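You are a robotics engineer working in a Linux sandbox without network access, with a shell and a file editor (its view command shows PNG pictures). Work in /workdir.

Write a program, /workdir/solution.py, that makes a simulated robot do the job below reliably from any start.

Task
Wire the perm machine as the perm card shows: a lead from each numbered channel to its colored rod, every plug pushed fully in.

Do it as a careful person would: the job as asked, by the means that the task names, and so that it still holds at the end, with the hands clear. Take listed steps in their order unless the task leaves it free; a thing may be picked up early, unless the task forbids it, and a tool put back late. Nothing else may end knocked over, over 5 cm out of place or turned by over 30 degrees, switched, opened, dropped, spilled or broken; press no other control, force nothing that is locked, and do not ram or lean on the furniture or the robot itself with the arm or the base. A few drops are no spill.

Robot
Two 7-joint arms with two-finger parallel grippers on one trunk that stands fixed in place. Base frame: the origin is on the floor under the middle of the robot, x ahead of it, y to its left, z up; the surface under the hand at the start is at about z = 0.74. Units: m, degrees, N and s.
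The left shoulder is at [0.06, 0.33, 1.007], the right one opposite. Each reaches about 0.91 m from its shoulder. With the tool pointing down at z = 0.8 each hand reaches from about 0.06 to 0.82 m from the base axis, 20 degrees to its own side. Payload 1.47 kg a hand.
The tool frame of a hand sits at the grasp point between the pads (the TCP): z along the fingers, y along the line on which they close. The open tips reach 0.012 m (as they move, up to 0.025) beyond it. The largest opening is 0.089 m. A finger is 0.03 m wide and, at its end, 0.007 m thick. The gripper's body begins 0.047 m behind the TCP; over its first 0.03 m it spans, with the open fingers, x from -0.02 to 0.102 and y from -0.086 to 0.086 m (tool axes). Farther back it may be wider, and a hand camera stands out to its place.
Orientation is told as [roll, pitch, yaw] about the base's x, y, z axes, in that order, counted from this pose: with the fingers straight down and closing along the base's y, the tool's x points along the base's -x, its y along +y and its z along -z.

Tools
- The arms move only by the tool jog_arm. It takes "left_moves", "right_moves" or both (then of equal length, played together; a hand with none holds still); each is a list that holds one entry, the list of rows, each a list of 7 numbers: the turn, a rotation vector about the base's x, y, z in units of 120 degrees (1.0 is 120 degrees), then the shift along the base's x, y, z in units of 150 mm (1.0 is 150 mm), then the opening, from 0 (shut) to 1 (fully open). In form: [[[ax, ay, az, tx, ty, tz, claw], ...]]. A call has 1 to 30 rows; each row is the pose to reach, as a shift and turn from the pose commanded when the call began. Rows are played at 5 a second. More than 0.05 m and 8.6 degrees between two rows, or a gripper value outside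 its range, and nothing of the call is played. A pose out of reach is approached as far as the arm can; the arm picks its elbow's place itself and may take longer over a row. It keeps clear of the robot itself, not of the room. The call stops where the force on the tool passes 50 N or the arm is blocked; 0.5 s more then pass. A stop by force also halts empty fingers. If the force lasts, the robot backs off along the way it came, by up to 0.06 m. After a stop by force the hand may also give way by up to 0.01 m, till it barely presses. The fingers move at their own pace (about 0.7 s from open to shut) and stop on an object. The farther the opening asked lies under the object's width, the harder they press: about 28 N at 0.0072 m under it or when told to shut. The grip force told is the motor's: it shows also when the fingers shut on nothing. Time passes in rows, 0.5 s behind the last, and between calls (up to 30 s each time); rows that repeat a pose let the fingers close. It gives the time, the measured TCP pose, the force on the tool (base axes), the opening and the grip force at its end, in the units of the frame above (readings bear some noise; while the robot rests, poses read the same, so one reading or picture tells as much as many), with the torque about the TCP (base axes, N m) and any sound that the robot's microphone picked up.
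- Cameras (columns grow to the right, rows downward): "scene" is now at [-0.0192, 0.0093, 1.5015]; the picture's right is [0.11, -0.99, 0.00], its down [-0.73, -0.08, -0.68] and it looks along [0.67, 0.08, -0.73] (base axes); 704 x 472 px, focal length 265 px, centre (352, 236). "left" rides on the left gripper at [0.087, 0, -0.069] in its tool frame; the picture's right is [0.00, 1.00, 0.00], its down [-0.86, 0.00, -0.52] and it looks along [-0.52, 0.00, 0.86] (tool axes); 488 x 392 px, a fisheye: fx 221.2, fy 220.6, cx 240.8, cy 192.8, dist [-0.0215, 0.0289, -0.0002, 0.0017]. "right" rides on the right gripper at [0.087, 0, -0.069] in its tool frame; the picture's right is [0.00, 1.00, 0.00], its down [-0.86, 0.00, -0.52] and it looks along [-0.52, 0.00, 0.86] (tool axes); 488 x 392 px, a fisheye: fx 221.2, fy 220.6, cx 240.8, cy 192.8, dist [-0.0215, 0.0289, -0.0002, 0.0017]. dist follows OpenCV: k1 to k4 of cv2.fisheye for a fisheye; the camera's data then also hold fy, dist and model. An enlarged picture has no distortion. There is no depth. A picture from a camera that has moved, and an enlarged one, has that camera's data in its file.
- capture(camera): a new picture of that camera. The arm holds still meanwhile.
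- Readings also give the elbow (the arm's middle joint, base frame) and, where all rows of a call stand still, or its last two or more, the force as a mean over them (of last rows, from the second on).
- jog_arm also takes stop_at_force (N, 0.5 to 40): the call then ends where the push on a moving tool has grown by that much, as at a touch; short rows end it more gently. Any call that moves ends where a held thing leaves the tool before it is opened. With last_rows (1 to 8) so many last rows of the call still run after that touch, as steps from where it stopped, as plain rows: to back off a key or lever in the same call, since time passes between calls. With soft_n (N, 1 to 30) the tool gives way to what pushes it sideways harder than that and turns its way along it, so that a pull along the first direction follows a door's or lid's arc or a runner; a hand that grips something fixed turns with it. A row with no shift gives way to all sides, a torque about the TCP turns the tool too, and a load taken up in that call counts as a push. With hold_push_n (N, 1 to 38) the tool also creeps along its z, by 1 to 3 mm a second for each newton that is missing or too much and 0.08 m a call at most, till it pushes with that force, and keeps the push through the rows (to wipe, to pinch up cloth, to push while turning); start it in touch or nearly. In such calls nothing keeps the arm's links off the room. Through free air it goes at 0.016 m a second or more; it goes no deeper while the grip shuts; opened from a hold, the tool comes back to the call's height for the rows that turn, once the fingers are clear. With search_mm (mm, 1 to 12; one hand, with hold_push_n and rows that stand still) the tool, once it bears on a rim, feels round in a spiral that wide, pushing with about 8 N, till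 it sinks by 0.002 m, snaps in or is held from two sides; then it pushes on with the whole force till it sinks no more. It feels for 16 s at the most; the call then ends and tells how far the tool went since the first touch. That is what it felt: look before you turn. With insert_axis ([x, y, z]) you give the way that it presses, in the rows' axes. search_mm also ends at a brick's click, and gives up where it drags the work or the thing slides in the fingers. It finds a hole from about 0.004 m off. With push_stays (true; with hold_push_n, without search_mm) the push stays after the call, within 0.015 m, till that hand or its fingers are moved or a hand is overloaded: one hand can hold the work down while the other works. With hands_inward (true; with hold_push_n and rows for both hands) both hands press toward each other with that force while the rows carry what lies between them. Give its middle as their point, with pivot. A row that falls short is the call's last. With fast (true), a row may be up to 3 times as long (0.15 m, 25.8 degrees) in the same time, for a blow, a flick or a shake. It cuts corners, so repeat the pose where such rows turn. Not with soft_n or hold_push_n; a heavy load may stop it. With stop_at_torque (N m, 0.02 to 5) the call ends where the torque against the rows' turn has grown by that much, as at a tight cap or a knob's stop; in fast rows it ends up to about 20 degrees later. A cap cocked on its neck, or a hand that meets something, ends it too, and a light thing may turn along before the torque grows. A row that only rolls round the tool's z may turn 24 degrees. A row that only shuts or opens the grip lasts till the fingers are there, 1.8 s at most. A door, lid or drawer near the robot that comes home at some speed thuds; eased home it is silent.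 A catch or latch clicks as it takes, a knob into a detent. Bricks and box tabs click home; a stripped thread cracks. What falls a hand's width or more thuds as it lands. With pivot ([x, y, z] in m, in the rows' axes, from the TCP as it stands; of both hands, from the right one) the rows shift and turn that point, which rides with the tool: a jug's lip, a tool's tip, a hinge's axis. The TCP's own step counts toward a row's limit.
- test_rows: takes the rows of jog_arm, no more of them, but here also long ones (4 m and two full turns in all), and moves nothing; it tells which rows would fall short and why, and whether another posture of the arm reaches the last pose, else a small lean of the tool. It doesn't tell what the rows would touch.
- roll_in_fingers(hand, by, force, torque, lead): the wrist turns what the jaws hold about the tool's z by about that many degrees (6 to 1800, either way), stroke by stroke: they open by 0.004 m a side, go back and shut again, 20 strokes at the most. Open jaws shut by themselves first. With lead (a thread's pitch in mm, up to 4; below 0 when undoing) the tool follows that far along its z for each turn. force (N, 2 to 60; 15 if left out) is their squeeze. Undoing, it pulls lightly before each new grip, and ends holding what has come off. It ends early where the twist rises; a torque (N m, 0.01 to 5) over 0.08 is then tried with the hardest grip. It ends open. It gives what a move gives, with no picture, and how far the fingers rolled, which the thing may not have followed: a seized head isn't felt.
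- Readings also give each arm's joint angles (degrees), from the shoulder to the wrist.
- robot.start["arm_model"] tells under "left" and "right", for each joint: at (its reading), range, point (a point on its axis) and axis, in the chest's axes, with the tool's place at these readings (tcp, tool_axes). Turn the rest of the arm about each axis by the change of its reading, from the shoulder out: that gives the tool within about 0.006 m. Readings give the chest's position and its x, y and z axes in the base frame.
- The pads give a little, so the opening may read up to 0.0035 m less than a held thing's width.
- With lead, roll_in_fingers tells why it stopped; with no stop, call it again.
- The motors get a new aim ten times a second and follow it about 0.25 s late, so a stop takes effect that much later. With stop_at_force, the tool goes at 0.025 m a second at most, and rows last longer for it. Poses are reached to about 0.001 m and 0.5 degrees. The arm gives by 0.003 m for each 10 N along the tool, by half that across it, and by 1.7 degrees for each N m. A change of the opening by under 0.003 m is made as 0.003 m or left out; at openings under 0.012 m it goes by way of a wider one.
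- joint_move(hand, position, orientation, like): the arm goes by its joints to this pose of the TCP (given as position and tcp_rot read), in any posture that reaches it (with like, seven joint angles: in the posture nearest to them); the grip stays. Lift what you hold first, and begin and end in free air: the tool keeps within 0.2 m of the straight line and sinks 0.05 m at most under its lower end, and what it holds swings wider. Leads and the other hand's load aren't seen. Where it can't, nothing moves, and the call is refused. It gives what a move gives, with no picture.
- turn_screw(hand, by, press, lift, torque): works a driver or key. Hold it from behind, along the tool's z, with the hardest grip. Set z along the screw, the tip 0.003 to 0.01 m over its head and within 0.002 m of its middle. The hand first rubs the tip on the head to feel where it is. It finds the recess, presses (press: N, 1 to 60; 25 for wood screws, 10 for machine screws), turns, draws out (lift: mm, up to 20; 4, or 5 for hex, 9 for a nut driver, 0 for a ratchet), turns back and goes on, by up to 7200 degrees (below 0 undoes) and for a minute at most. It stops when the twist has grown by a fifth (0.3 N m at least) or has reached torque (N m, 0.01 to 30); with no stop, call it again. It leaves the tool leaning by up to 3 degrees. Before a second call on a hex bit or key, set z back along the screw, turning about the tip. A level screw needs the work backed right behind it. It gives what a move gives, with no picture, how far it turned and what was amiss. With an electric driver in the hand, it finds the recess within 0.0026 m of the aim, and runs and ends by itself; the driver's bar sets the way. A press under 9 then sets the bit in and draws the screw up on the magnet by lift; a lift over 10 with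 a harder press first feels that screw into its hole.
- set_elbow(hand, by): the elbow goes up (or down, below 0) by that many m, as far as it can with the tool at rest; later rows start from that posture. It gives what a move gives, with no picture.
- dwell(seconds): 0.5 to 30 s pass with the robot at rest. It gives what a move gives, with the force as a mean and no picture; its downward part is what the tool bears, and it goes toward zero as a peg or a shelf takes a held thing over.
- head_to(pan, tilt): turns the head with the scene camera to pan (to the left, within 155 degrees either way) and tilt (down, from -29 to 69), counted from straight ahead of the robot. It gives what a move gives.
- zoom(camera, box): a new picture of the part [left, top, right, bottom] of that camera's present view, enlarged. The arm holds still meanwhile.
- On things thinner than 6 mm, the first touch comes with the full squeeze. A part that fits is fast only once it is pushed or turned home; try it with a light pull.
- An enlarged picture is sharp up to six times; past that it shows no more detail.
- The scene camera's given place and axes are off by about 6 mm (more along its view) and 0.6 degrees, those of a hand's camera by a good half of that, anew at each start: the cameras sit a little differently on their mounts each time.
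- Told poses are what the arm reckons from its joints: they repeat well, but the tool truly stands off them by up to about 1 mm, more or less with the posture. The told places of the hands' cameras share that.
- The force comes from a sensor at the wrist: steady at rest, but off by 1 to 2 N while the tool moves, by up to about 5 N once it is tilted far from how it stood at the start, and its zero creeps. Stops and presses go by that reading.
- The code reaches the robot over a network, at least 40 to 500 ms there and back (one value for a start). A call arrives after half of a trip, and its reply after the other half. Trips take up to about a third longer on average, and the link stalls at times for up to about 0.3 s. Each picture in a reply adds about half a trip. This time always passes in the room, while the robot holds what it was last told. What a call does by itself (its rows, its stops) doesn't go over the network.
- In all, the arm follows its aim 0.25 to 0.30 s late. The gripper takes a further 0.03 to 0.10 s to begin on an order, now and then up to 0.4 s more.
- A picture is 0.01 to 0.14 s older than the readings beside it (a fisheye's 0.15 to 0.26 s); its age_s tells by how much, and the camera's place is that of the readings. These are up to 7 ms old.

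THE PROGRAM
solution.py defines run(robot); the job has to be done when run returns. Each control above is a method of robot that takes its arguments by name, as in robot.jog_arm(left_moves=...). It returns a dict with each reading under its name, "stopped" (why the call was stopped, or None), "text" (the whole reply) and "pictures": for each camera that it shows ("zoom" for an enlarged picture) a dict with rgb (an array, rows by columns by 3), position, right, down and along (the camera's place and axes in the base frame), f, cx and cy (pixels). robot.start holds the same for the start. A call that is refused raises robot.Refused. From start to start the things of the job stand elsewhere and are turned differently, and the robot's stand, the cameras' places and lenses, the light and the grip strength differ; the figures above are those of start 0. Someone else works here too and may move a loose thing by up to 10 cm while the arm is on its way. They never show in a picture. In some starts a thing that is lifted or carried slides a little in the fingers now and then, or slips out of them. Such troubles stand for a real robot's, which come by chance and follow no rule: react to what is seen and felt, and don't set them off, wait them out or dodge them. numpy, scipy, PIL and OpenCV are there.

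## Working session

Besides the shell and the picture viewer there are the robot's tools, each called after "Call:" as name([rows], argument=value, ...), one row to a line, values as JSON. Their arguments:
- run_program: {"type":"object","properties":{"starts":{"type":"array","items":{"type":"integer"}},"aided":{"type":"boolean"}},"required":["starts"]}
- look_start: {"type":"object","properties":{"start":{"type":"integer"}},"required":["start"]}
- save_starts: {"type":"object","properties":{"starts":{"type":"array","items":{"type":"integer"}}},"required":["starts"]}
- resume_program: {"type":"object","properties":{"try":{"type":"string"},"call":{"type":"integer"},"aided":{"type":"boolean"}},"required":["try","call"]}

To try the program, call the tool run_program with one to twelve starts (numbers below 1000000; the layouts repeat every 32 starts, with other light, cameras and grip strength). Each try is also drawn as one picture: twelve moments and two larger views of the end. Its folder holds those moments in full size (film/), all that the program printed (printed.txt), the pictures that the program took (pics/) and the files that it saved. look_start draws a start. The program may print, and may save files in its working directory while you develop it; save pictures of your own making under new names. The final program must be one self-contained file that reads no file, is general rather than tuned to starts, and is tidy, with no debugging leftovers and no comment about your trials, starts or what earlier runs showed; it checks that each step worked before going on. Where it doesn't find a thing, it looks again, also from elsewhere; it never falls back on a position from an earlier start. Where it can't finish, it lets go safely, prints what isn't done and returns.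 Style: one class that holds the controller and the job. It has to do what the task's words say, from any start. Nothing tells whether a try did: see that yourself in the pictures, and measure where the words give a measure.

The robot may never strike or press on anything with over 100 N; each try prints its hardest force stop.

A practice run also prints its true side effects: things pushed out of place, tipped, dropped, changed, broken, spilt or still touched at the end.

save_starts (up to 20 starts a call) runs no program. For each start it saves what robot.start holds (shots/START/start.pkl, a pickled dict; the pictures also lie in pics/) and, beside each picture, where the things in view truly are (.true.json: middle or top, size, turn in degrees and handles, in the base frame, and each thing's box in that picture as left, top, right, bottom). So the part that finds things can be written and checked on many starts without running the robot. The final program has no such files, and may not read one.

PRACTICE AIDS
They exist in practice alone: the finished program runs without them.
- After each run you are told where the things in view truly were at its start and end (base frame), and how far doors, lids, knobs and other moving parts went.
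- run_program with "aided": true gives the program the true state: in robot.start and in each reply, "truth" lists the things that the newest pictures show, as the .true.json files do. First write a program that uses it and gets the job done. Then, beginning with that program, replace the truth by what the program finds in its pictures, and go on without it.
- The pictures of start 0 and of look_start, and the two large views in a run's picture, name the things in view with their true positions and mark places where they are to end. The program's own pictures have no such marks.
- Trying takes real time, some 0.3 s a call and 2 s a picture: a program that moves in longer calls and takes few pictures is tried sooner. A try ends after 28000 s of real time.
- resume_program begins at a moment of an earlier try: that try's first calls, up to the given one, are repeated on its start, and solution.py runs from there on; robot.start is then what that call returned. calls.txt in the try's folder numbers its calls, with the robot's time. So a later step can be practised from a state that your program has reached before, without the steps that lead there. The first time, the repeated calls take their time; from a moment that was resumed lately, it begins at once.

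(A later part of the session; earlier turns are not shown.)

```bash
cd /workdir; for d in runs/022_*; do echo == $d; cut -c1-260 $d/log.txt; done
```

```text
== runs/022_start1
10-20 t30.2 measure_row [left 0] -> True
21-31 t48.3 measure_row [right 0] -> True
== 39 t55.0 survey 14 0.578 [5, 6, 12, 8, 8, 6, 7] {'left': set(), 'right': set()} [49.0, -53.5, -39.3, 122.9, -31.5, 101.5, -73.9] [-2.4, -36.4, -7.7, 127.0, -4.4, 89.4, -98.7]
39-39 t55.0 choose  -> {plugs={{place=(0.5483,0.5150,0.7470) score=0.8106 heading=88.1} {place=(0.5824,-0.1032,0.7470) score=0.8309 heading=-79.81}} doubt=6.293}
39-41 t68.4 look_at [left {place=(0.5483,0.5150,0.7470) score=0.8106 heading=88.1}] -> [img {place=(0.5518,0.5154,0.7470) score=0.8266 heading=94.47}]
41-41 t68.4 plan_grasp  -> {square=True behind=0.005 floor=0 roll=0 heading=94.47 opening=0.021 depth=0.007}
42-43 t74.6 touch_down [left [(0.5522,0.5104,0.7655) R]] -> -0.0003
44-45 t76.2 gauge [left] -> 0.0008
39-46 t78.3 take [left {place=(0.5483,0.5150,0.7470) score=0.8106 heading=88.1}] -> True
46-48 t81.8 look_at [right {place=(0.5824,-0.1032,0.7470) score=0.8309 heading=-79.81}] -> [img {place=(0.5844,-0.1068,0.7470) score=0.872 heading=-81.31}]
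48-48 t81.8 plan_grasp  -> {square=False behind=0.009 floor=0 roll=10 heading=-81.31 opening=0.021 depth=0.004022}
50-51 t89.4 touch_down [right [(0.5793,-0.0985,0.7682) R]] -> -0.0007256
46-54 t93.9 take [right {place=(0.5824,-0.1032,0.7470) score=0.8309 heading=-79.81}] -> False
55-56 t100.2 touch_down [right [(0.4851,-0.0356,0.7678) R]] -> -0.0006521
54-58 t103.5 lay_down [right] -> (0.4851,-0.0356,0.7400)
58-60 t104.6 look_at [right {place=(0.4851,-0.0356,0.7470) heading=-89.8}] -> [img {place=(0.4847,-0.0489,0.7470) score=0.8759 heading=-82.69}]
60-60 t104.6 plan_grasp  -> {square=True behind=0.005 floor=0 roll=0 heading=-82.69 opening=0.021 depth=0.007}
61-62 t110.5 touch_down [right [(0.4841,-0.0440,0.7655) R]] -> -0.0003
63-64 t112.1 gauge [right] -> 0.0016
58-65 t114.3 take [right {place=(0.4851,-0.0356,0.7470) heading=-89.8}] -> True
65-71 t123.0 tug [[left right]] -> True
73-74 t128.1 gauge [left] -> -0.0016
72-74 t128.1 plug_in [left 1] SETBACK a plug slid in the fingers
Traceback (most recent call last):
  File "solution.py", line 1134, in run
    try: (body(J) if 'body' in globals() else J.run())
          ~~~~^^^
  File "solution.py", line 1141, in body
    for _ in range(2): J.wire_next(J.survey())
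                       ~~~~~~~~~~~^^^^^^^^^^^^
  File "solution.py", line 1047, in wire_next
    self.plug_in(hand, jacks[hand])
    ~~~~~~~~~~~~^^^^^^^^^^^^^^^^^^^
  File "solution.py", line 1108, in g
    try: r=f(*a,**k)
           ~^^^^^^^^
  File "solution.py", line 993, in plug_in
    raise self.Setback("a plug slid in the fingers")
<run_path>.PermWiring.Setback: a plug slid in the fingers

END {'left': set(), 'right': set()} elbow -0.3321 rows [array([0.6094, 0.4241, 0.6096, 0.1844]), array([ 0.61  ,  0.0648,  0.6108, -0.175 ])] {'left': array([-0.0002,  0.0002,  0.0018, -0.035 ,  0.0141,  0.0441]), 'right': array([ 0.0027,  0.0024,  0.001 , -0.
== runs/022_start8
10-20 t17.8 measure_row [left 0] -> True
21-31 t30.5 measure_row [right 0] -> True
== 39 t36.1 survey 14 0.576 [7, 6, 6, 6, 9, 7, 9] {'left': set(), 'right': set()} [-12.1, -34.4, -6.4, 125.7, -3.5, 88.3, -107.3] [-4.0, -36.2, -6.7, 126.9, -3.8, 89.5, -99.5]
39-39 t36.1 choose  -> {plugs={{place=(0.6254,0.2490,0.7470) score=0.7594 heading=87.75} {place=(0.6303,-0.3725,0.7470) score=0.8334 heading=-87.79}} doubt=6.511}
39-41 t47.5 look_at [left {place=(0.6254,0.2490,0.7470) score=0.7594 heading=87.75}] -> [img {place=(0.6248,0.2487,0.7470) score=0.7219 heading=93.85}]
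41-41 t47.5 plan_grasp  -> {square=False behind=0.005 floor=0 roll=-24 heading=93.85 opening=0.021 depth=-0.000129}
43-44 t54.8 touch_down [left [(0.6147,0.2431,0.7704) R]] -> -0.001351
39-47 t58.4 take [left {place=(0.6254,0.2490,0.7470) score=0.7594 heading=87.75}] -> False
48-49 t63.4 touch_down [left [(0.5549,0.2346,0.7713) R]] -> 0.001122
47-51 t66.2 lay_down [left] -> (0.5549,0.2346,0.7400)
51-53 t67.6 look_at [left {place=(0.5549,0.2346,0.7470) heading=89.86}] -> [img {place=(0.5508,0.2408,0.7470) score=0.7605 heading=96.68}]
53-53 t67.6 plan_grasp  -> {square=True behind=0.005 floor=0 roll=0 heading=96.68 opening=0.021 depth=0.007}
54-55 t72.6 touch_down [left [(0.5513,0.2358,0.7655) R]] -> -0.0004
56-57 t73.9 gauge [left] -> 0.0002
51-58 t75.3 take [left {place=(0.5549,0.2346,0.7470) heading=89.86}] -> True
58-60 t78.8 look_at [right {place=(0.6303,-0.3725,0.7470) score=0.8334 heading=-87.79}] -> [img {place=(0.6326,-0.3748,0.7470) score=0.8594 heading=-88.48}]
60-60 t78.8 plan_grasp  -> {square=True behind=0.005 floor=0 roll=0 heading=-88.48 opening=0.021 depth=0.007}
61-62 t84.5 touch_down [right [(0.6325,-0.3698,0.7655) R]] -> -0.0005
63-64 t87.0 gauge [right] -> 0.003
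58-65 t88.5 take [right {place=(0.6303,-0.3725,0.7470) score=0.8334 heading=-87.79}] -> True
65-71 t95.5 tug [[left right]] -> True
73-74 t101.0 gauge [left] -> -0.0008
   ** 81 ['heard: snap']
   push left -0.7/1 0.2/3 2.0/5 3.5/9 5.6/10 7.3/14S 7.7/13 off [ 0.9 -0.8] w 0.0137 [-16.6, 34.8, 24.1, 101.7, -18.4, 46.1, -163.9]
75-82 t109.3 push_in_grip [left [(0.6315,0.2840,0.7985) R]] -> home
84-86 t114.1 standing_out [left 1] -> 0.002
72-86 t114.1 plug_in [left 1] -> None
87-88 t116.3 gauge [right] -> 0.001
   ** 99 ['heard: snap']
   push right -1.2/0 0.7/-0 2.4/1 3.3/3 4.2/6 5.2/9 5.9/13 6.7/18 7.4/21 11.4/17S 11.5/26 off [ 1.2 -0.1] w 0.0137 [15.6, 48.1, 16.2, 76.3, -14.4, 57.5, -145.6]
89-100 t127.1 push_in_grip [right [(0.6322,-0.0364,0.7985) R]] -> home
102-104 t131.0 standing_out [right 0] -> -0.001
86-104 t131.0 plug_in [right 0] -> None
== 112 t134.7 survey 12 0.576 [8, 8, 6, 9, 7, 8] {'left': {1}, 'right': {0}} [-36.8, -34.7, 10.5, 125.6, 6.0, 88.7, -118.3] [-12.3, -36.2, -1.3, 127.0, -0.6, 89.3, -103.4]
112-112 t134.7 choose  -> {plugs={{place=(0.6132,0.4393,0.7470) score=0.8346 heading=81.04} {place=(0.5523,-0.1783,0.7470) score=0.8426 heading=-94.81}} doubt=8.443}
112-114 t145.8 look_at [left {place=(0.6132,0.4393,0.7470) score=0.8346 heading=81.04}] -> [img {place=(0.6127,0.4398,0.7470) score=0.8111 heading=87.66}]
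114-114 t145.8 plan_grasp  -> {square=True behind=0.005 floor=0 roll=0 heading=87.66 opening=0.021 depth=0.007}
115-116 t150.9 touch_down [left [(0.6125,0.4348,0.7655) R]] -> -0.0005
117-118 t152.2 gauge [left] -> 0.0006
112-119 t153.6 take [left {place=(0.6132,0.4393,0.7470) score=0.8346 heading=81.04}] -> True
119-121 t156.5 look_at [right {place=(0.5523,-0.1783,0.7470) score=0.8426 heading=-94.81}] -> [img {place=(0.5547,-0.1790,0.7470) score=0.8541 heading=-94.19}]
121-121 t156.5 plan_grasp  -> {square=True behind=0.005 floor=0 roll=0 heading=-94.19 opening=0.021 depth=0.007}
122-123 t161.8 touch_down [right [(0.5551,-0.1740,0.7655) R]] -> -0.0005
124-125 t163.0 gauge [right] -> 0.001
119-126 t164.6 take [right {place=(0.5523,-0.1783,0.7470) score=0.8426 heading=-94.81}] -> True
126-132 t171.6 tug [[left right]] -> True
134-135 t176.1 gauge [left] -> -0.001
   ** 142 ['heard: snap']
   push left -1.3/0 0.0/1 2.0/5 2.8/6 4.5/9 7.4/11S 7.6/19 off [ 0.2 -0.7] w 0.0137 [-16.7, 40.3, 35.0, 97.3, -29.2, 50.7, -149.2]
136-143 t183.6 push_in_grip [left [(0.6317,0.2047,0.7985) R]] -> home
145-147 t188.4 standing_out [left 3] -> 0.0016
133-147 t188.4 plug_in [left 3] -> None
148-149 t189.8 gauge [right] -> 3.123e-17
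   push right -0.7/-0 1.5/0 2.1/3 2.1/9 2.1/15 off [ 0.1 -0.9] w 0.0132 [0.7, 46.0, 31.1, 85.5, -26.6, 56.0, -141.2]
150-155 t195.3 push_in_grip [right [(0.6304,-0.0756,0.7985) R]] -> missed
   push right -0.9/0 1.0/-0 2.0/2 2.0/8 1.9/15 off [ 0.1 -0.4] w 0.0132 [0.7, 45.5, 31.2, 85.6, -26.7, 56.2, -141.0]
158-163 t202.9 push_in_grip [right [(0.6304,-0.0756,0.8015) R]] -> missed
   ** 175 ['heard: snap']
   push right -1.1/0 1.0/0 2.3/2 3.8/4 5.3/9 5.7/10 6.7/15 7.1/21 10.1/20S 10.6/25 11.5/32 off [0.5 0. ] w 0.0132 [1.1, 47.7, 30.8, 83.0, -26.9, 56.5, -141.6]
166-177 t215.5 push_in_grip [right [(0.6304,-0.0756,0.7955) R]] -> started
179-182 t221.8 push_from_behind [right 1] -> None
182-184 t223.3 standing_out [right 1] -> 0.0014
147-184 t223.3 plug_in [right 1] -> None
END {'left': {1, 3}, 'right': {0, 1}} elbow -0.3928 rows [array([0.6604, 0.3238, 0.6598, 0.0848]), array([ 0.6582, -0.0363,  0.6592, -0.2749])] {'left': array([-0.0007, -0.0006, -0.0009, -0.3291,  0.0331,  0.0669]), 'right': array([-0.0034,  0.0005, -0.0038, -
```

```bash
cd /workdir && cat build.sh && wc -l src/*.py && cat src/00_head.py src/10_motion.py
```

```text
#!/bin/bash
cd /workdir
if [ "$1" = final ]; then cat src/*.py > solution.py; else cat src/*.py devbase.py "$@" > solution.py; fi
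cat src/*.py > core.py; python3 -m py_compile solution.py
  138 src/00_head.py
  123 src/10_motion.py
   81 src/20_pictures.py
  201 src/30_equipment.py
  175 src/40_table.py
  142 src/50_grasp.py
  150 src/60_wire.py
   57 src/70_job.py
    3 src/90_tail.py
 1070 total
"""Wire the perm machine: one lead from each channel to the rod that the perm card names.

The left hand serves the channels and the right hand the rods. For each lead both hands
take a plug, prove with a light tug that the two belong together, and push them home.
"""
from functools import cache
from itertools import product
from types import SimpleNamespace as Record

import cv2
import numpy as np
from scipy import ndimage
from scipy.optimize import least_squares, linear_sum_assignment
from scipy.spatial.transform import Rotation

HANDS = ("left", "right")
OUTWARD = {"left": 1.0, "right": -1.0}
UP = np.array([0.0, 0.0, 1.0])
TOOL_DOWN = np.diag([-1.0, 1.0, -1.0])

# Sizes of the equipment and the hands, in m.
TABLE = 0.74
JACKS = 7
JACK_HEIGHT = 0.04
MACHINE_HEIGHT = 0.12
PLUG_RADIUS = 0.007
SHOULDER = 0.014        # from the middle of a plug's body to either end of the body
TAIL = 0.024            # from the middle of a plug's body to where the cord begins
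PIN = 0.010
CORD = 0.004
FULL_OPENING = 0.0888
LOOSE_OPENING = 0.021   # clears a plug, but not much more
FINGER_HALF = 0.015
FINGER_END = 0.007
FINGER_TIP = 0.0255     # beyond the TCP, near the opening that holds a plug


class PermWiring:
    """The controller and the job."""

    class Setback(Exception):
        """A step did not work; the job goes on from a fresh look at the table."""

    def __init__(self, robot):
        self.robot = robot
        self.reply = robot.start
        self.aim = {hand: self.pose(hand) for hand in HANDS}
        self.opening = {hand: self.width(hand) for hand in HANDS}
        self.held = dict.fromkeys(HANDS)
        self.last_held = dict.fromkeys(HANDS)
        self.mount = {camera: np.zeros(6) for camera in HANDS + ("scene",)}
        self.rows = {}
        self.rod_of = []
        self.seated = {hand: set() for hand in HANDS}
        self.jack_error = {hand: np.zeros(3) for hand in HANDS}
        self.table = None
        self.cord_length = None
        self.strangers = []
        self.troubles = []

    # ------------------------------------------------------------------ geometry

    @staticmethod
    def way(heading):
        """The level unit vector of a heading in degrees."""
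        return np.array([np.cos(np.radians(heading)), np.sin(np.radians(heading)), 0.0])

    @staticmethod
    def heading(vector):
        return float(np.degrees(np.arctan2(vector[1], vector[0])))

    @staticmethod
    def wrap(angle):
        return (angle + 180.0) % 360.0 - 180.0

    @staticmethod
    def turn(vector):
        """The matrix of a rotation vector in degrees."""
        return Rotation.from_rotvec(vector, degrees=True).as_matrix()

    @staticmethod
    def turn_between(start, end):
        return Rotation.from_matrix(end @ start.T).as_rotvec(degrees=True)

    def tool(self, heading, roll=0.0):
        """Tool axes for a plug that points along a heading: fingers down, camera over the cord."""
        return self.turn(self.way(heading) * roll) @ self.turn(UP * heading) @ TOOL_DOWN

    @staticmethod
    @cache
    def hand_points(opening):
        """Points on the hull of the hand, in tool axes."""
        pad, knuckle = opening / 2, 0.053 + 0.42 * opening
        # Each part runs from one cross-section (x from, x to, y from, y to, z) to another.
        parts = [((-FINGER_HALF, FINGER_HALF, pad, pad + FINGER_END, FINGER_TIP),
                  (-FINGER_HALF, FINGER_HALF, pad, pad + FINGER_END, -0.015)),
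                 ((-0.012, 0.012, pad, pad + 0.013, 0.010), (-0.015, 0.015, pad, pad + 0.018, -0.021)),
                 ((-0.009, 0.009, pad, pad + 0.018, -0.018), (-0.009, 0.009, 0.03, knuckle, -0.042)),
                 ((-0.009, 0.009, 0.03, knuckle, -0.042), (-0.009, 0.009, 0.03, 0.052, -0.075)),
                 ((-0.022, 0.022, 0.0, 0.051, -0.047), (-0.030, 0.030, 0.0, 0.051, -0.10)),
                 ((-0.030, 0.030, 0.0, 0.051, -0.10), (-0.038, 0.038, 0.0, 0.046, -0.15)),
                 ((0.070, 0.102, 0.0, 0.014, -0.055), (0.070, 0.102, 0.0, 0.014, -0.095))]
        grid = np.array(list(product(np.linspace(0, 1, 5), repeat=3)))
        u, v, t = grid[(np.abs(grid - 0.5) == 0.5).sum(1) >= 2].T
        points = []
        for near, far in parts:
            x0, x1, y0, y1, z = np.outer(near, 1 - t) + np.outer(far, t)
            points.append(np.column_stack([x0 + (x1 - x0) * u, y0 + (y1 - y0) * v, z]))
        points = np.vstack(points)
        return np.vstack([points, points * [1, -1, 1]])

    def blocks(self):
        """The machine, the rack and the seated plugs as boxes: origin, axes, low corner, high corner."""
        for hand, row in self.rows.items():
            axes = self.turn(UP * row.heading)
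            half = np.linalg.norm(row.jacks[0] - row.jacks[-1]) / 2
            if hand == "left":
                parts = [(0.0, 0.2, half + 0.036, MACHINE_HEIGHT - JACK_HEIGHT)]
            else:
                parts = [(0.0, 0.15, half + 0.015, 0.015), (-0.004, 0.15, half + 0.024, 0.012 - JACK_HEIGHT)]
            for front, back, side, top in parts:
                yield row.middle, axes, (front, -side, -JACK_HEIGHT), (back, side, top)
            for k in self.seated[hand]:
                yield row.jacks[k], axes, (-SHOULDER - TAIL, -PLUG_RADIUS, -PLUG_RADIUS), (0, PLUG_RADIUS, PLUG_RADIUS)

    def room(self, place, axes, opening):
        """How far a hand in this pose keeps from the blocks."""
        points, least = place + self.hand_points(round(opening, 3)) @ axes.T, np.inf
        for origin, frame, low, high in self.blocks():
            local = (points - origin) @ frame
            gaps = np.maximum(low - local, local - high)
            least = min(least, (np.linalg.norm(np.maximum(gaps, 0), axis=1) + np.minimum(gaps.max(1), 0)).min())
        return least

    def bench(self, back=0.0, left=0.0):
        """A point on the table, measured from midway between the two rows of jacks."""
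        middle, heading = (self.rows["left"].middle + self.rows["right"].middle) / 2, self.rows["left"].heading
        return np.append(middle[:2], TABLE) - self.way(heading) * back + self.way(heading + 90) * left

    # ------------------------------------------------------------------ motion

    def pose(self, hand):
        turned = Rotation.from_euler("xyz", self.reply[hand + "_tcp_rot"], degrees=True)
        return np.array(self.reply[hand + "_position"], float), turned.as_matrix() @ TOOL_DOWN

    def force(self, hand):
        return np.array(self.reply[hand + "_ft_force"], float)

    def width(self, hand):
        return float(self.reply[hand + "_gripper_width"])

    def moves(self, paths):
        """The rows that take each hand through a list of poses."""
        moves = {}
        for hand, path in paths.items():
            place, axes = self.aim[hand]
            claw = float(np.clip(self.opening[hand] / FULL_OPENING, 0, 1))
            moves[hand + "_moves"] = [[[*map(float, self.turn_between(axes, r) / 120),
                                        *map(float, (p - place) / 0.15), claw] for p, r in path]]
        return moves

    def play(self, paths, **options):
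        """One call of jog_arm; tells whether it ran to its end."""
        self.reply = self.robot.jog_arm(**self.moves(paths), **options)
        for hand, path in paths.items():
            if self.reply["stopped"]:
                line = [pose for leg in zip([self.aim[hand], *path], path)
                        for pose in self.between(*leg, np.linspace(0, 1, 9))]
                self.aim[hand] = min(line, key=lambda pose: sum(self.deviation(hand, pose) / [0.001, 0.5]))
                if not self.arrived(hand, self.aim[hand]):
                    self.aim[hand] = self.pose(hand)
            else:
                self.aim[hand] = path[-1]
        for hand in HANDS:
            if self.held[hand]:
                self.last_held[hand] = self.pose(hand)[0]
                if self.width(hand) < 0.009:
                    self.held[hand] = None
        return not self.reply["stopped"]

    def between(self, start, end, shares):
        spin = self.turn_between(start[1], end[1])
        return [(start[0] + (end[0] - start[0]) * s, self.turn(spin * s) @ start[1]) for s in shares]

    def move(self, goals, step=0.04, rows=1, **options):
        """Take the hands along straight lines to their goals (place, axes)."""
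        start = {hand: self.aim[hand] for hand in goals}
        for hand, (place, axes) in goals.items():
            rows = max(rows, np.linalg.norm(place - start[hand][0]) / step,
                       np.linalg.norm(self.turn_between(start[hand][1], axes)) / 7.0)
        shares = np.linspace(0, 1, int(np.ceil(rows)) + 1)[1:]
        return all(self.play({hand: self.between(start[hand], goal, shares[first:first + 30])
                              for hand, goal in goals.items()}, **options) for first in range(0, len(shares), 30))

    def deviation(self, hand, goal):
        place, axes = self.pose(hand)
        return np.array([np.linalg.norm(place - goal[0]), np.linalg.norm(self.turn_between(axes, goal[1]))])

    def arrived(self, hand, goal):
        return all(self.deviation(hand, goal) < [0.002, 1.2])

    def go(self, goals, **options):
        """A move through free air that has to arrive."""
        for _ in range(2):
            finished = self.move(goals, **options)
            goals = {hand: goal for hand, goal in goals.items() if not self.arrived(hand, goal)}
            self.aim.update({hand: self.pose(hand) for hand in goals})
            if not goals:
                return
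            if not finished:
                break
        raise self.Setback(f"the {' and '.join(goals)} hand did not get where it was sent")

    def shifted(self, hand, shift):
        return self.aim[hand][0] + shift, self.aim[hand][1]

    def grip(self, hand, opening, shift=0.0):
        self.opening[hand] = opening
        self.play({hand: [self.shifted(hand, shift)] * 2})

    def line_is_free(self, hand, start, end):
        opening = max(self.opening[hand], self.width(hand))
        rooms = [self.room(*pose, opening) for pose in self.between(start, end, np.linspace(0, 1, 16))]
        return min(rooms) >= min(0.015, rooms[0], rooms[-1]) - 0.001

    def wrist(self, hand, axes):
        """A tool's heading, counted outward within the turn that the wrist can make."""
        return (self.heading(-axes[:, 0]) * OUTWARD[hand] + 25) % 360 - 25

    def travel(self, goals, **options):
        """Go to the goals, rising first and sinking last where the equipment is in the way."""
        for hand, (place, axes) in goals.items():
            ends = [self.wrist(hand, r) for r in (self.aim[hand][1], axes)]
            if abs(ends[1] - ends[0]) > 170:
                halfway = np.append(self.aim[hand][0][:2], max(self.aim[hand][0][2], TABLE + 0.15))
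                self.travel({hand: (halfway, self.tool(np.mean(ends) * OUTWARD[hand]))}, **options)
        for lift in np.arange(0, 0.2, 0.02):
            level = {hand: min(self.aim[hand][0][2], goal[0][2]) + lift for hand, goal in goals.items()}
            legs = {hand: [(np.append(p[:2], max(p[2], level[hand])), r) for p, r in (self.aim[hand], goal)]
                    for hand, goal in goals.items()}
            if all(self.line_is_free(hand, *leg) for hand, leg in legs.items()):
                break
        for stage in ({h: leg[0] for h, leg in legs.items()}, {h: leg[1] for h, leg in legs.items()}, goals):
            if any(np.linalg.norm(p - self.aim[h][0]) > 1e-4 or not np.allclose(r, self.aim[h][1], atol=1e-3)
                   for h, (p, r) in stage.items()):
                self.go(stage, **options)

    def parking(self, hand):
        """A pose in which the arm does not hide the table from the head's camera."""
        return np.array([0.34, 0.02 + 0.42 * OUTWARD[hand], 1.1]), self.tool(90 * OUTWARD[hand])

    def reposture(self, hand):
        """Go by the joints to the parking pose, with the elbow up and the wrist far from its stops."""
        goal = self.parking(hand)
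        angles = Rotation.from_matrix(goal[1] @ TOOL_DOWN).as_euler("xyz", degrees=True)
        self.reply = self.robot.joint_move(hand=hand, position=goal[0].tolist(), orientation=angles.tolist(),
                                           like=[-15, -25, 0, 120, 0, 85, -105])
        self.aim[hand] = goal if self.arrived(hand, goal) else self.pose(hand)

    def park(self):
        self.travel({hand: self.parking(hand) for hand in HANDS})
```

```bash
cd /workdir && cat src/20_pictures.py src/30_equipment.py
```

```text
    # ------------------------------------------------------------------ pictures

    def view(self, camera, picture):
        """A picture with its camera's place and axes (right, down, along) as they are told."""
        return Record(camera=camera, rgb=picture["rgb"], f=picture["f"],
                      centre=np.array([picture["cx"], picture["cy"]]),
                      place=np.array(picture["position"], float),
                      axes=np.column_stack([picture[name] for name in ("right", "down", "along")]))

    def zoom(self, camera, box):
        reply = self.robot.zoom(camera=camera, box=[int(edge) for edge in box])
        return self.view(camera, reply["pictures"]["zoom"])

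    def eye(self, view, mount=None):
        """The place and axes of a view's camera, corrected for how it sits on its mount."""
        mount = self.mount[view.camera] if mount is None else mount
        return view.place + view.axes @ mount[:3], view.axes @ self.turn(mount[3:])

    def project(self, view, points, mount=None):
        place, axes = self.eye(view, mount)
        local = (points - place) @ axes
        return view.centre + view.f * local[..., :2] / np.maximum(local[..., 2:], 1e-3)

    def sheet(self, views, middle, right, down, size, grain):
        """Lay pictures on a plane; grain is the size of a pixel there."""
        columns, lines = (int(length / grain) | 1 for length in size)
        sheet = Record(right=right, down=down, grain=grain, eye=self.eye(views[0])[0],
                       origin=middle - (right * (columns - 1) + down * (lines - 1)) * grain / 2)
        points = self.point(sheet, np.dstack(np.meshgrid(np.arange(columns), np.arange(lines))))
        total, weights = np.zeros((lines, columns, 3), np.float32), np.zeros((lines, columns), np.float32)
        for view in views:
            pixels = np.float32(self.project(view, points) - 0.5)
            inside = np.minimum(pixels, np.array(view.rgb.shape[1::-1]) - 1 - pixels).min(2)
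            weight = np.clip(inside, 0, 30) ** 2
            total += weight[..., None] * cv2.remap(np.float32(view.rgb), pixels, None, cv2.INTER_LINEAR)
            weights += weight
        sheet.seen, sheet.rgb = weights > 0, total / np.maximum(weights, 1e-6)[..., None]
        return sheet

    def level_sheet(self, views, middle, heading, size, grain):
        """A view from above, with the heading pointing up."""
        return self.sheet(views, middle, self.way(heading - 90), -self.way(heading), size, grain)

    @staticmethod
    def point(sheet, pixels):
        pixels = np.asarray(pixels, float)
        return sheet.origin + sheet.grain * (pixels[..., :1] * sheet.right + pixels[..., 1:] * sheet.down)

    @staticmethod
    def pixel(sheet, points):
        offset = points - sheet.origin
        return np.stack([offset @ sheet.right, offset @ sheet.down], -1) / sheet.grain

    @staticmethod
    def sample(image, pixels):
        return ndimage.map_coordinates(image, [pixels[..., 1], pixels[..., 0]], order=1, mode="nearest")

    @staticmethod
    def around(image, radius):
        """The image as it is at twelve places on a circle round each pixel."""
        return np.array([cv2.warpAffine(image, np.float32([[1, 0, radius * np.cos(a)], [0, 1, radius * np.sin(a)]]),
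                                        image.shape[::-1]) for a in np.arange(12) * np.pi / 6])

    def spots(self, image, radius, blur):
        """How much darker each pixel is than the darkest part of a circle round it."""
        level = np.log(cv2.GaussianBlur(image, (0, 0), blur) + 10)
        return np.sort(self.around(level, radius), 0)[:4].mean(0) - level

    def scene_views(self, points, span=0.62):
        """Enlarged pictures from the head that together cover the points."""
        whole = self.view("scene", self.robot.capture(camera="scene")["pictures"]["scene"])
        frame = np.array(whole.rgb.shape[1::-1], float)
        pixels = np.clip(self.project(whole, points), 0, frame)
        tile = np.minimum(frame / frame[0] * whole.f * span, frame)
        low, high = pixels.min(0), pixels.max(0)
        counts = np.maximum(np.ceil((high - low - 0.08 * tile) / (0.92 * tile)), 1).astype(int)
        starts = [np.linspace(a, b - t, n) if n > 1 else [(a + b - t) / 2]
                  for a, b, t, n in zip(low, high, tile, counts)]
        corners = [np.clip(corner, 0, frame - tile) for corner in product(*starts)]
        return [self.zoom("scene", [*corner, *(corner + tile)]) for corner in corners]

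    # ------------------------------------------------------------------ machine, rods and card

    @staticmethod
    def even_row(points, values, spans, slack):
        """The strongest set of JACKS evenly spaced points, from left to right, or None."""
        best, found, shares = 0.0, None, np.linspace(0, 1, JACKS)[:, None]
        for start in points:
            offsets = points - start
            lengths = np.linalg.norm(offsets, axis=1)
            for offset in offsets[(lengths > spans[0]) & (lengths < spans[1]) & (offsets[:, 0] > abs(offsets[:, 1]))]:
                distances = np.linalg.norm((start + shares * offset)[:, None] - points, axis=2)
                nearest, errors = distances.argmin(1), distances.min(1) / slack
                score = np.exp(np.log(values[nearest]).mean() - (errors ** 2).mean())
                if errors.max() < 1 and score > best:
                    best, found = score, nearest
        return found

    def row_of(self, jacks):
        return Record(jacks=jacks, middle=jacks.mean(0), heading=self.heading(jacks[0] - jacks[-1]) - 90)

    def spot_rows(self, views):
        """The jacks of the machine (dark discs) and of the rods (dark dots in colour), roughly."""
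        sheet = self.level_sheet(views, np.array([0.65, 0.05, TABLE + JACK_HEIGHT]), 0, (1.3, 0.6), 0.001)
        smooth = cv2.GaussianBlur(sheet.rgb, (0, 0), 1)
        coloured = np.median(self.around(1 - smooth.min(2) / (smooth.max(2) + 1), 6), 0) > 0.12
        rows = {}
        for hand, score in (("left", self.spots(sheet.rgb.mean(2), 12, 3.0)),
                            ("right", self.spots(sheet.rgb.max(2), 6, 1.2) * coloured)):
            lines, columns = np.nonzero((score == ndimage.maximum_filter(score, 9)) & (score > 0.2))
            order = np.argsort(-score[lines, columns])[:200]
            pixels = np.column_stack([columns, lines])[order]
            found = self.even_row(pixels, score[lines, columns][order], (180, 330), 5)
            if found is None:
                return None
            rows[hand] = self.row_of(self.point(sheet, pixels[found]))
        return rows

    def read_card(self, views, rods):
        """For each channel, counted from the left as it is numbered, which rod has the card's colour."""
        ahead, right = self.way(rods.heading), self.way(rods.heading - 90)
        sheet = self.sheet(views, rods.middle + ahead * 0.18 + UP * 0.06, right, -UP, (0.8, 0.3), 0.001)
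        level = np.log(cv2.GaussianBlur(sheet.rgb, (0, 0), 0.8) + 15)
        slope = np.hypot(cv2.Sobel(level, -1, 1, 0), cv2.Sobel(level, -1, 0, 1)).max(2) / 8
        for limit in (0.035, 0.05, 0.025):
            labels, _ = ndimage.label(ndimage.binary_opening((slope < limit) & sheet.seen, iterations=2))
            patches = []
            for k, box in enumerate(ndimage.find_objects(labels), 1):
                inside = labels[box] == k
                pixels = np.argwhere(inside)[:, ::-1] + [box[1].start, box[0].start]
                middle, size, _ = cv2.minAreaRect(np.float32(pixels))
                if (6 < min(size) < 40 and 40 < max(size) < 130 and inside.shape[0] > inside.shape[1]
                        and len(pixels) > 0.8 * size[0] * size[1]):
                    patches.append((middle, len(pixels), np.median(sheet.rgb[box][inside], 0)))
            if len(patches) < JACKS:
                continue
            middles, areas, colours = map(np.array, zip(*patches))
            tints = np.log(colours + 15) - np.log(colours + 15).mean(1, keepdims=True)
            unlike = np.linalg.norm(tints - np.median(tints, 0), axis=1) + 0.02
            found = self.even_row(middles, areas * unlike, (180, 420), 9)
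            if found is None:
                continue
            top = self.level_sheet(views, rods.middle + ahead * 0.012 + UP * 0.008, rods.heading, (0.4, 0.03), 0.001)
            seen = [np.median(top.rgb[10:21, int(j) - 3:int(j) + 4].reshape(-1, 3), 0)
                    for j in self.pixel(top, rods.jacks)[:, 0]]
            rod_tints = np.log(np.add(seen, 15)) - np.log(np.add(seen, 15)).mean(1, keepdims=True)
            cost = np.linalg.norm((tints[found] - tints[found].mean(0))[:, None] - (rod_tints - rod_tints.mean(0)), axis=2)
            rod_of = linear_sum_assignment(cost)[1]
            if (cost.argmin(1) == rod_of).sum() >= JACKS - 1:
                return rod_of.tolist()
        return None

    def find_equipment(self):
        area = np.array([[x, y, z] for x, z in ((0.42, TABLE), (0.95, TABLE + 0.2)) for y in (-0.5, 0.55)])
        for pan, tilt in ((5, 52), (0, 46), (15, 50), (-12, 50)):
            self.reply = self.robot.head_to(pan=pan, tilt=tilt)
            views = self.scene_views(area)
            rows = self.spot_rows(views)
            self.rod_of = rows and self.read_card(views, rows["right"])
            if self.rod_of:
                self.rows = rows
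                return views[0]
        raise self.Setback("the machine, the rods and the card were not all found")

    def finger_edges(self, hand, views):
        """Where the outline of the open fingertips is seen: points in tool axes, pixels and normals."""
        place, axes = self.pose(hand)
        view = views[-1]
        image = np.mean([np.float32(v.rgb).mean(2) for v in views], 0)
        points, inner = [], []
        for side, t in product((1, -1), np.linspace(0, 1, 7)):
            for (x, y, z), inward in (((FINGER_HALF, 0.0475 + 0.003 * t, 0.012), (0, 0, -1)),
                                      ((FINGER_HALF, 0.0514, 0.009 - 0.005 * t), (0, -1, 0)),
                                      ((0.010 - 0.020 * t, 0.0444, 0.011), (0, 1, 0))):
                points.append([x, y * side, z])
                inner.append(np.multiply(inward, [1, side, 1]))
        points, inner = np.array(points), np.array(inner)
        runs = np.tile([[0, 1, 0], [0, 0, 1], [1, 0, 0]], (len(points) // 3, 1))

        def at(local, mount):
            return self.project(view, place + local @ axes.T, mount)

        def normals(mount):
            tangent = at(points + runs * 0.001, mount) - at(points, mount)
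            normal = tangent[:, ::-1] * [1, -1] / np.linalg.norm(tangent, axis=1, keepdims=True)
            return normal * np.sign(((at(points, mount) - at(points + inner * 0.001, mount)) * normal).sum(1))[:, None]

        normal, smooth = normals(np.zeros(6)), np.log(cv2.GaussianBlur(image, (0, 0), 1.5) + 40)
        trials = [np.append(shift, [0, 0, 0]) for shift in product(np.arange(-0.009, 0.0091, 0.001), repeat=3)]
        pixels = np.array([at(points, mount) for mount in trials]) - 0.5
        contrast = self.sample(smooth, pixels + 2 * normal) - self.sample(smooth, pixels - 2 * normal)
        start = pixels[contrast.mean(1).argmax()]
        steps = np.linspace(-4, 4, 33)
        profile = self.sample(image, start[:, None] + steps[:, None] * normal[:, None])
        low, high = profile[:, :5].mean(1, keepdims=True), profile[:, -5:].mean(1, keepdims=True)
        edge = 4 - 8 * np.clip((profile - low) / np.maximum(high - low, 1), 0, 1).mean(1)
        good = (high > 1.5 * low)[:, 0]
        return (place + points @ axes.T)[good], (start + edge[:, None] * normal + 0.5)[good], normal[good]

    def jack_marks(self, hand, view, row):
        """The pixels at which a view shows round dark spots of a jack's size."""
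        grain = (0.009 if hand == "left" else 0.003) / 12
        sheet = self.sheet([view], row.middle, self.way(row.heading - 90), -UP, (0.34, 0.11), grain)
        bright = sheet.rgb.max(2)
        score = self.spots(bright, 19, 4.0) * ndimage.minimum_filter(sheet.seen, 45)
        distance, marks = np.hypot(*np.mgrid[-24:25, -24:25]), [[-1e3, -1e3]]
        for i, j in np.argwhere((score == ndimage.maximum_filter(score, 25)) & (score > 0.35)):
            near = cv2.getRectSubPix(bright, (49, 49), (int(j), int(i)))
            low, high = np.percentile(near[distance < 9], 25), np.percentile(near[abs(distance - 18) < 2], 40)
            labels, _ = ndimage.label(ndimage.binary_fill_holes((near < (low + high) / 2) & (distance < 22)))
            spot = (labels == labels[24, 24]) & (labels > 0)
            if not 200 < spot.sum() < 800:
                continue
            pixels = np.argwhere(spot)[:, ::-1]
            spread = np.sqrt(np.linalg.eigvalsh(np.cov(pixels.T)))
            if spread[0] > 0.6 * spread[1] and spot.sum() > 0.93 * 4 * np.pi * spread.prod():
                marks.append(self.project(view, self.point(sheet, pixels.mean(0) + [j - 24, i - 24])))
        return np.array(marks)

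    def fit_row(self, hand, views, fingers):
        """The row of jacks and the camera's mount that explain the views, or None."""
        row, shares = self.rows[hand], np.linspace(0, 1, JACKS)[:, None]
        points, pixels, normals = fingers
        marks = [self.jack_marks(hand, view, row) for view in views]

        def misses(jacks, mount):
            offsets = [self.project(view, jacks, mount)[..., None, :] - found for view, found in zip(views, marks)]
            return np.array([np.take_along_axis(o, (o ** 2).sum(-1, keepdims=True).argmin(-2, keepdims=True), -2)[..., 0, :]
                             for o in offsets])

        def jacks(unknown):
            return unknown[6:9] + shares * (unknown[9:] - unknown[6:9])

        def errors(unknown, used):
            outline = ((self.project(views[-1], points, unknown[:6]) - pixels) * normals).sum(1)
            return np.concatenate([outline, misses(jacks(unknown), unknown[:6])[used].ravel(),
                                   unknown[:3] / 0.01, unknown[3:6] / 0.1, (unknown[8::3] - TABLE - JACK_HEIGHT) / 0.0002])

        across = np.arange(-0.03, 0.031, 0.002)
        shifts = np.array(list(product(across, across, (-0.005, 0.0, 0.005))))
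        votes = np.exp(-(misses(row.jacks + shifts[:, None], np.zeros(6)) ** 2).sum(-1) / 50).sum((0, 2))
        unknown = np.concatenate([np.zeros(6), *(row.jacks[[0, -1]] + shifts[votes.argmax()])])
        for slack in (9, 3):
            used = np.linalg.norm(misses(jacks(unknown), unknown[:6]), axis=-1) < slack
            unknown = least_squares(errors, unknown, args=(used,), loss="soft_l1", f_scale=0.5,
                                    x_scale=[0.001] * 3 + [0.2] * 3 + [0.001] * 6).x
        if len(points) < 25 or used.sum() < 12 or not used.any(0).all() or np.abs(unknown[:3]).max() > 0.015:
            return None
        return self.row_of(jacks(unknown) * [1, 1, 0] + UP * (TABLE + JACK_HEIGHT)), unknown[:6]

    def measure_row(self, hand, higher):
        """Measure a row of jacks, and how the hand's camera sits, from several places before the row."""
        row, views = self.rows[hand], []
        self.opening[hand] = FULL_OPENING
        for across, back, up in ((0.09, 0.12, 0.07), (0.06, 0.07, 0.06), (0.0, 0.11, 0.10),
                                 (-0.06, 0.07, 0.06), (-0.09, 0.12, 0.07)):
            place = row.middle + self.way(row.heading + 90) * across * OUTWARD[hand] - self.way(row.heading) * back
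            self.travel({hand: (place + UP * (up + higher), self.tool(row.heading))})
            views.append(self.zoom(hand, [120, 120, 360, 360]))
        fitted = self.fit_row(hand, views, self.finger_edges(hand, views))
        if fitted:
            self.rows[hand], self.mount[hand] = fitted
        return bool(fitted)

    def learn_equipment(self):
        """Find the equipment from the head, measure it with the hands, and correct the head's camera by it."""
        for hand in HANDS:
            self.reposture(hand)
        view = self.find_equipment()
        pixels = self.project(view, np.vstack([self.rows[hand].jacks for hand in HANDS]))
        for hand in HANDS:
            measured = self.measure_row(hand, 0.0) or self.measure_row(hand, 0.02)
            self.travel({hand: self.parking(hand)})
            if not measured:
                raise self.Setback("a row of jacks could not be measured")
        jacks = np.vstack([self.rows[hand].jacks for hand in HANDS])

        def errors(mount):
            misses = (self.project(view, jacks, mount) - pixels) / view.f / 0.001
            return np.concatenate([misses.ravel(), mount[:3] / 0.005, mount[3:] / 0.4])

        self.mount["scene"] = least_squares(errors, np.zeros(6), x_scale=[0.001] * 3 + [0.1] * 3).x
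```

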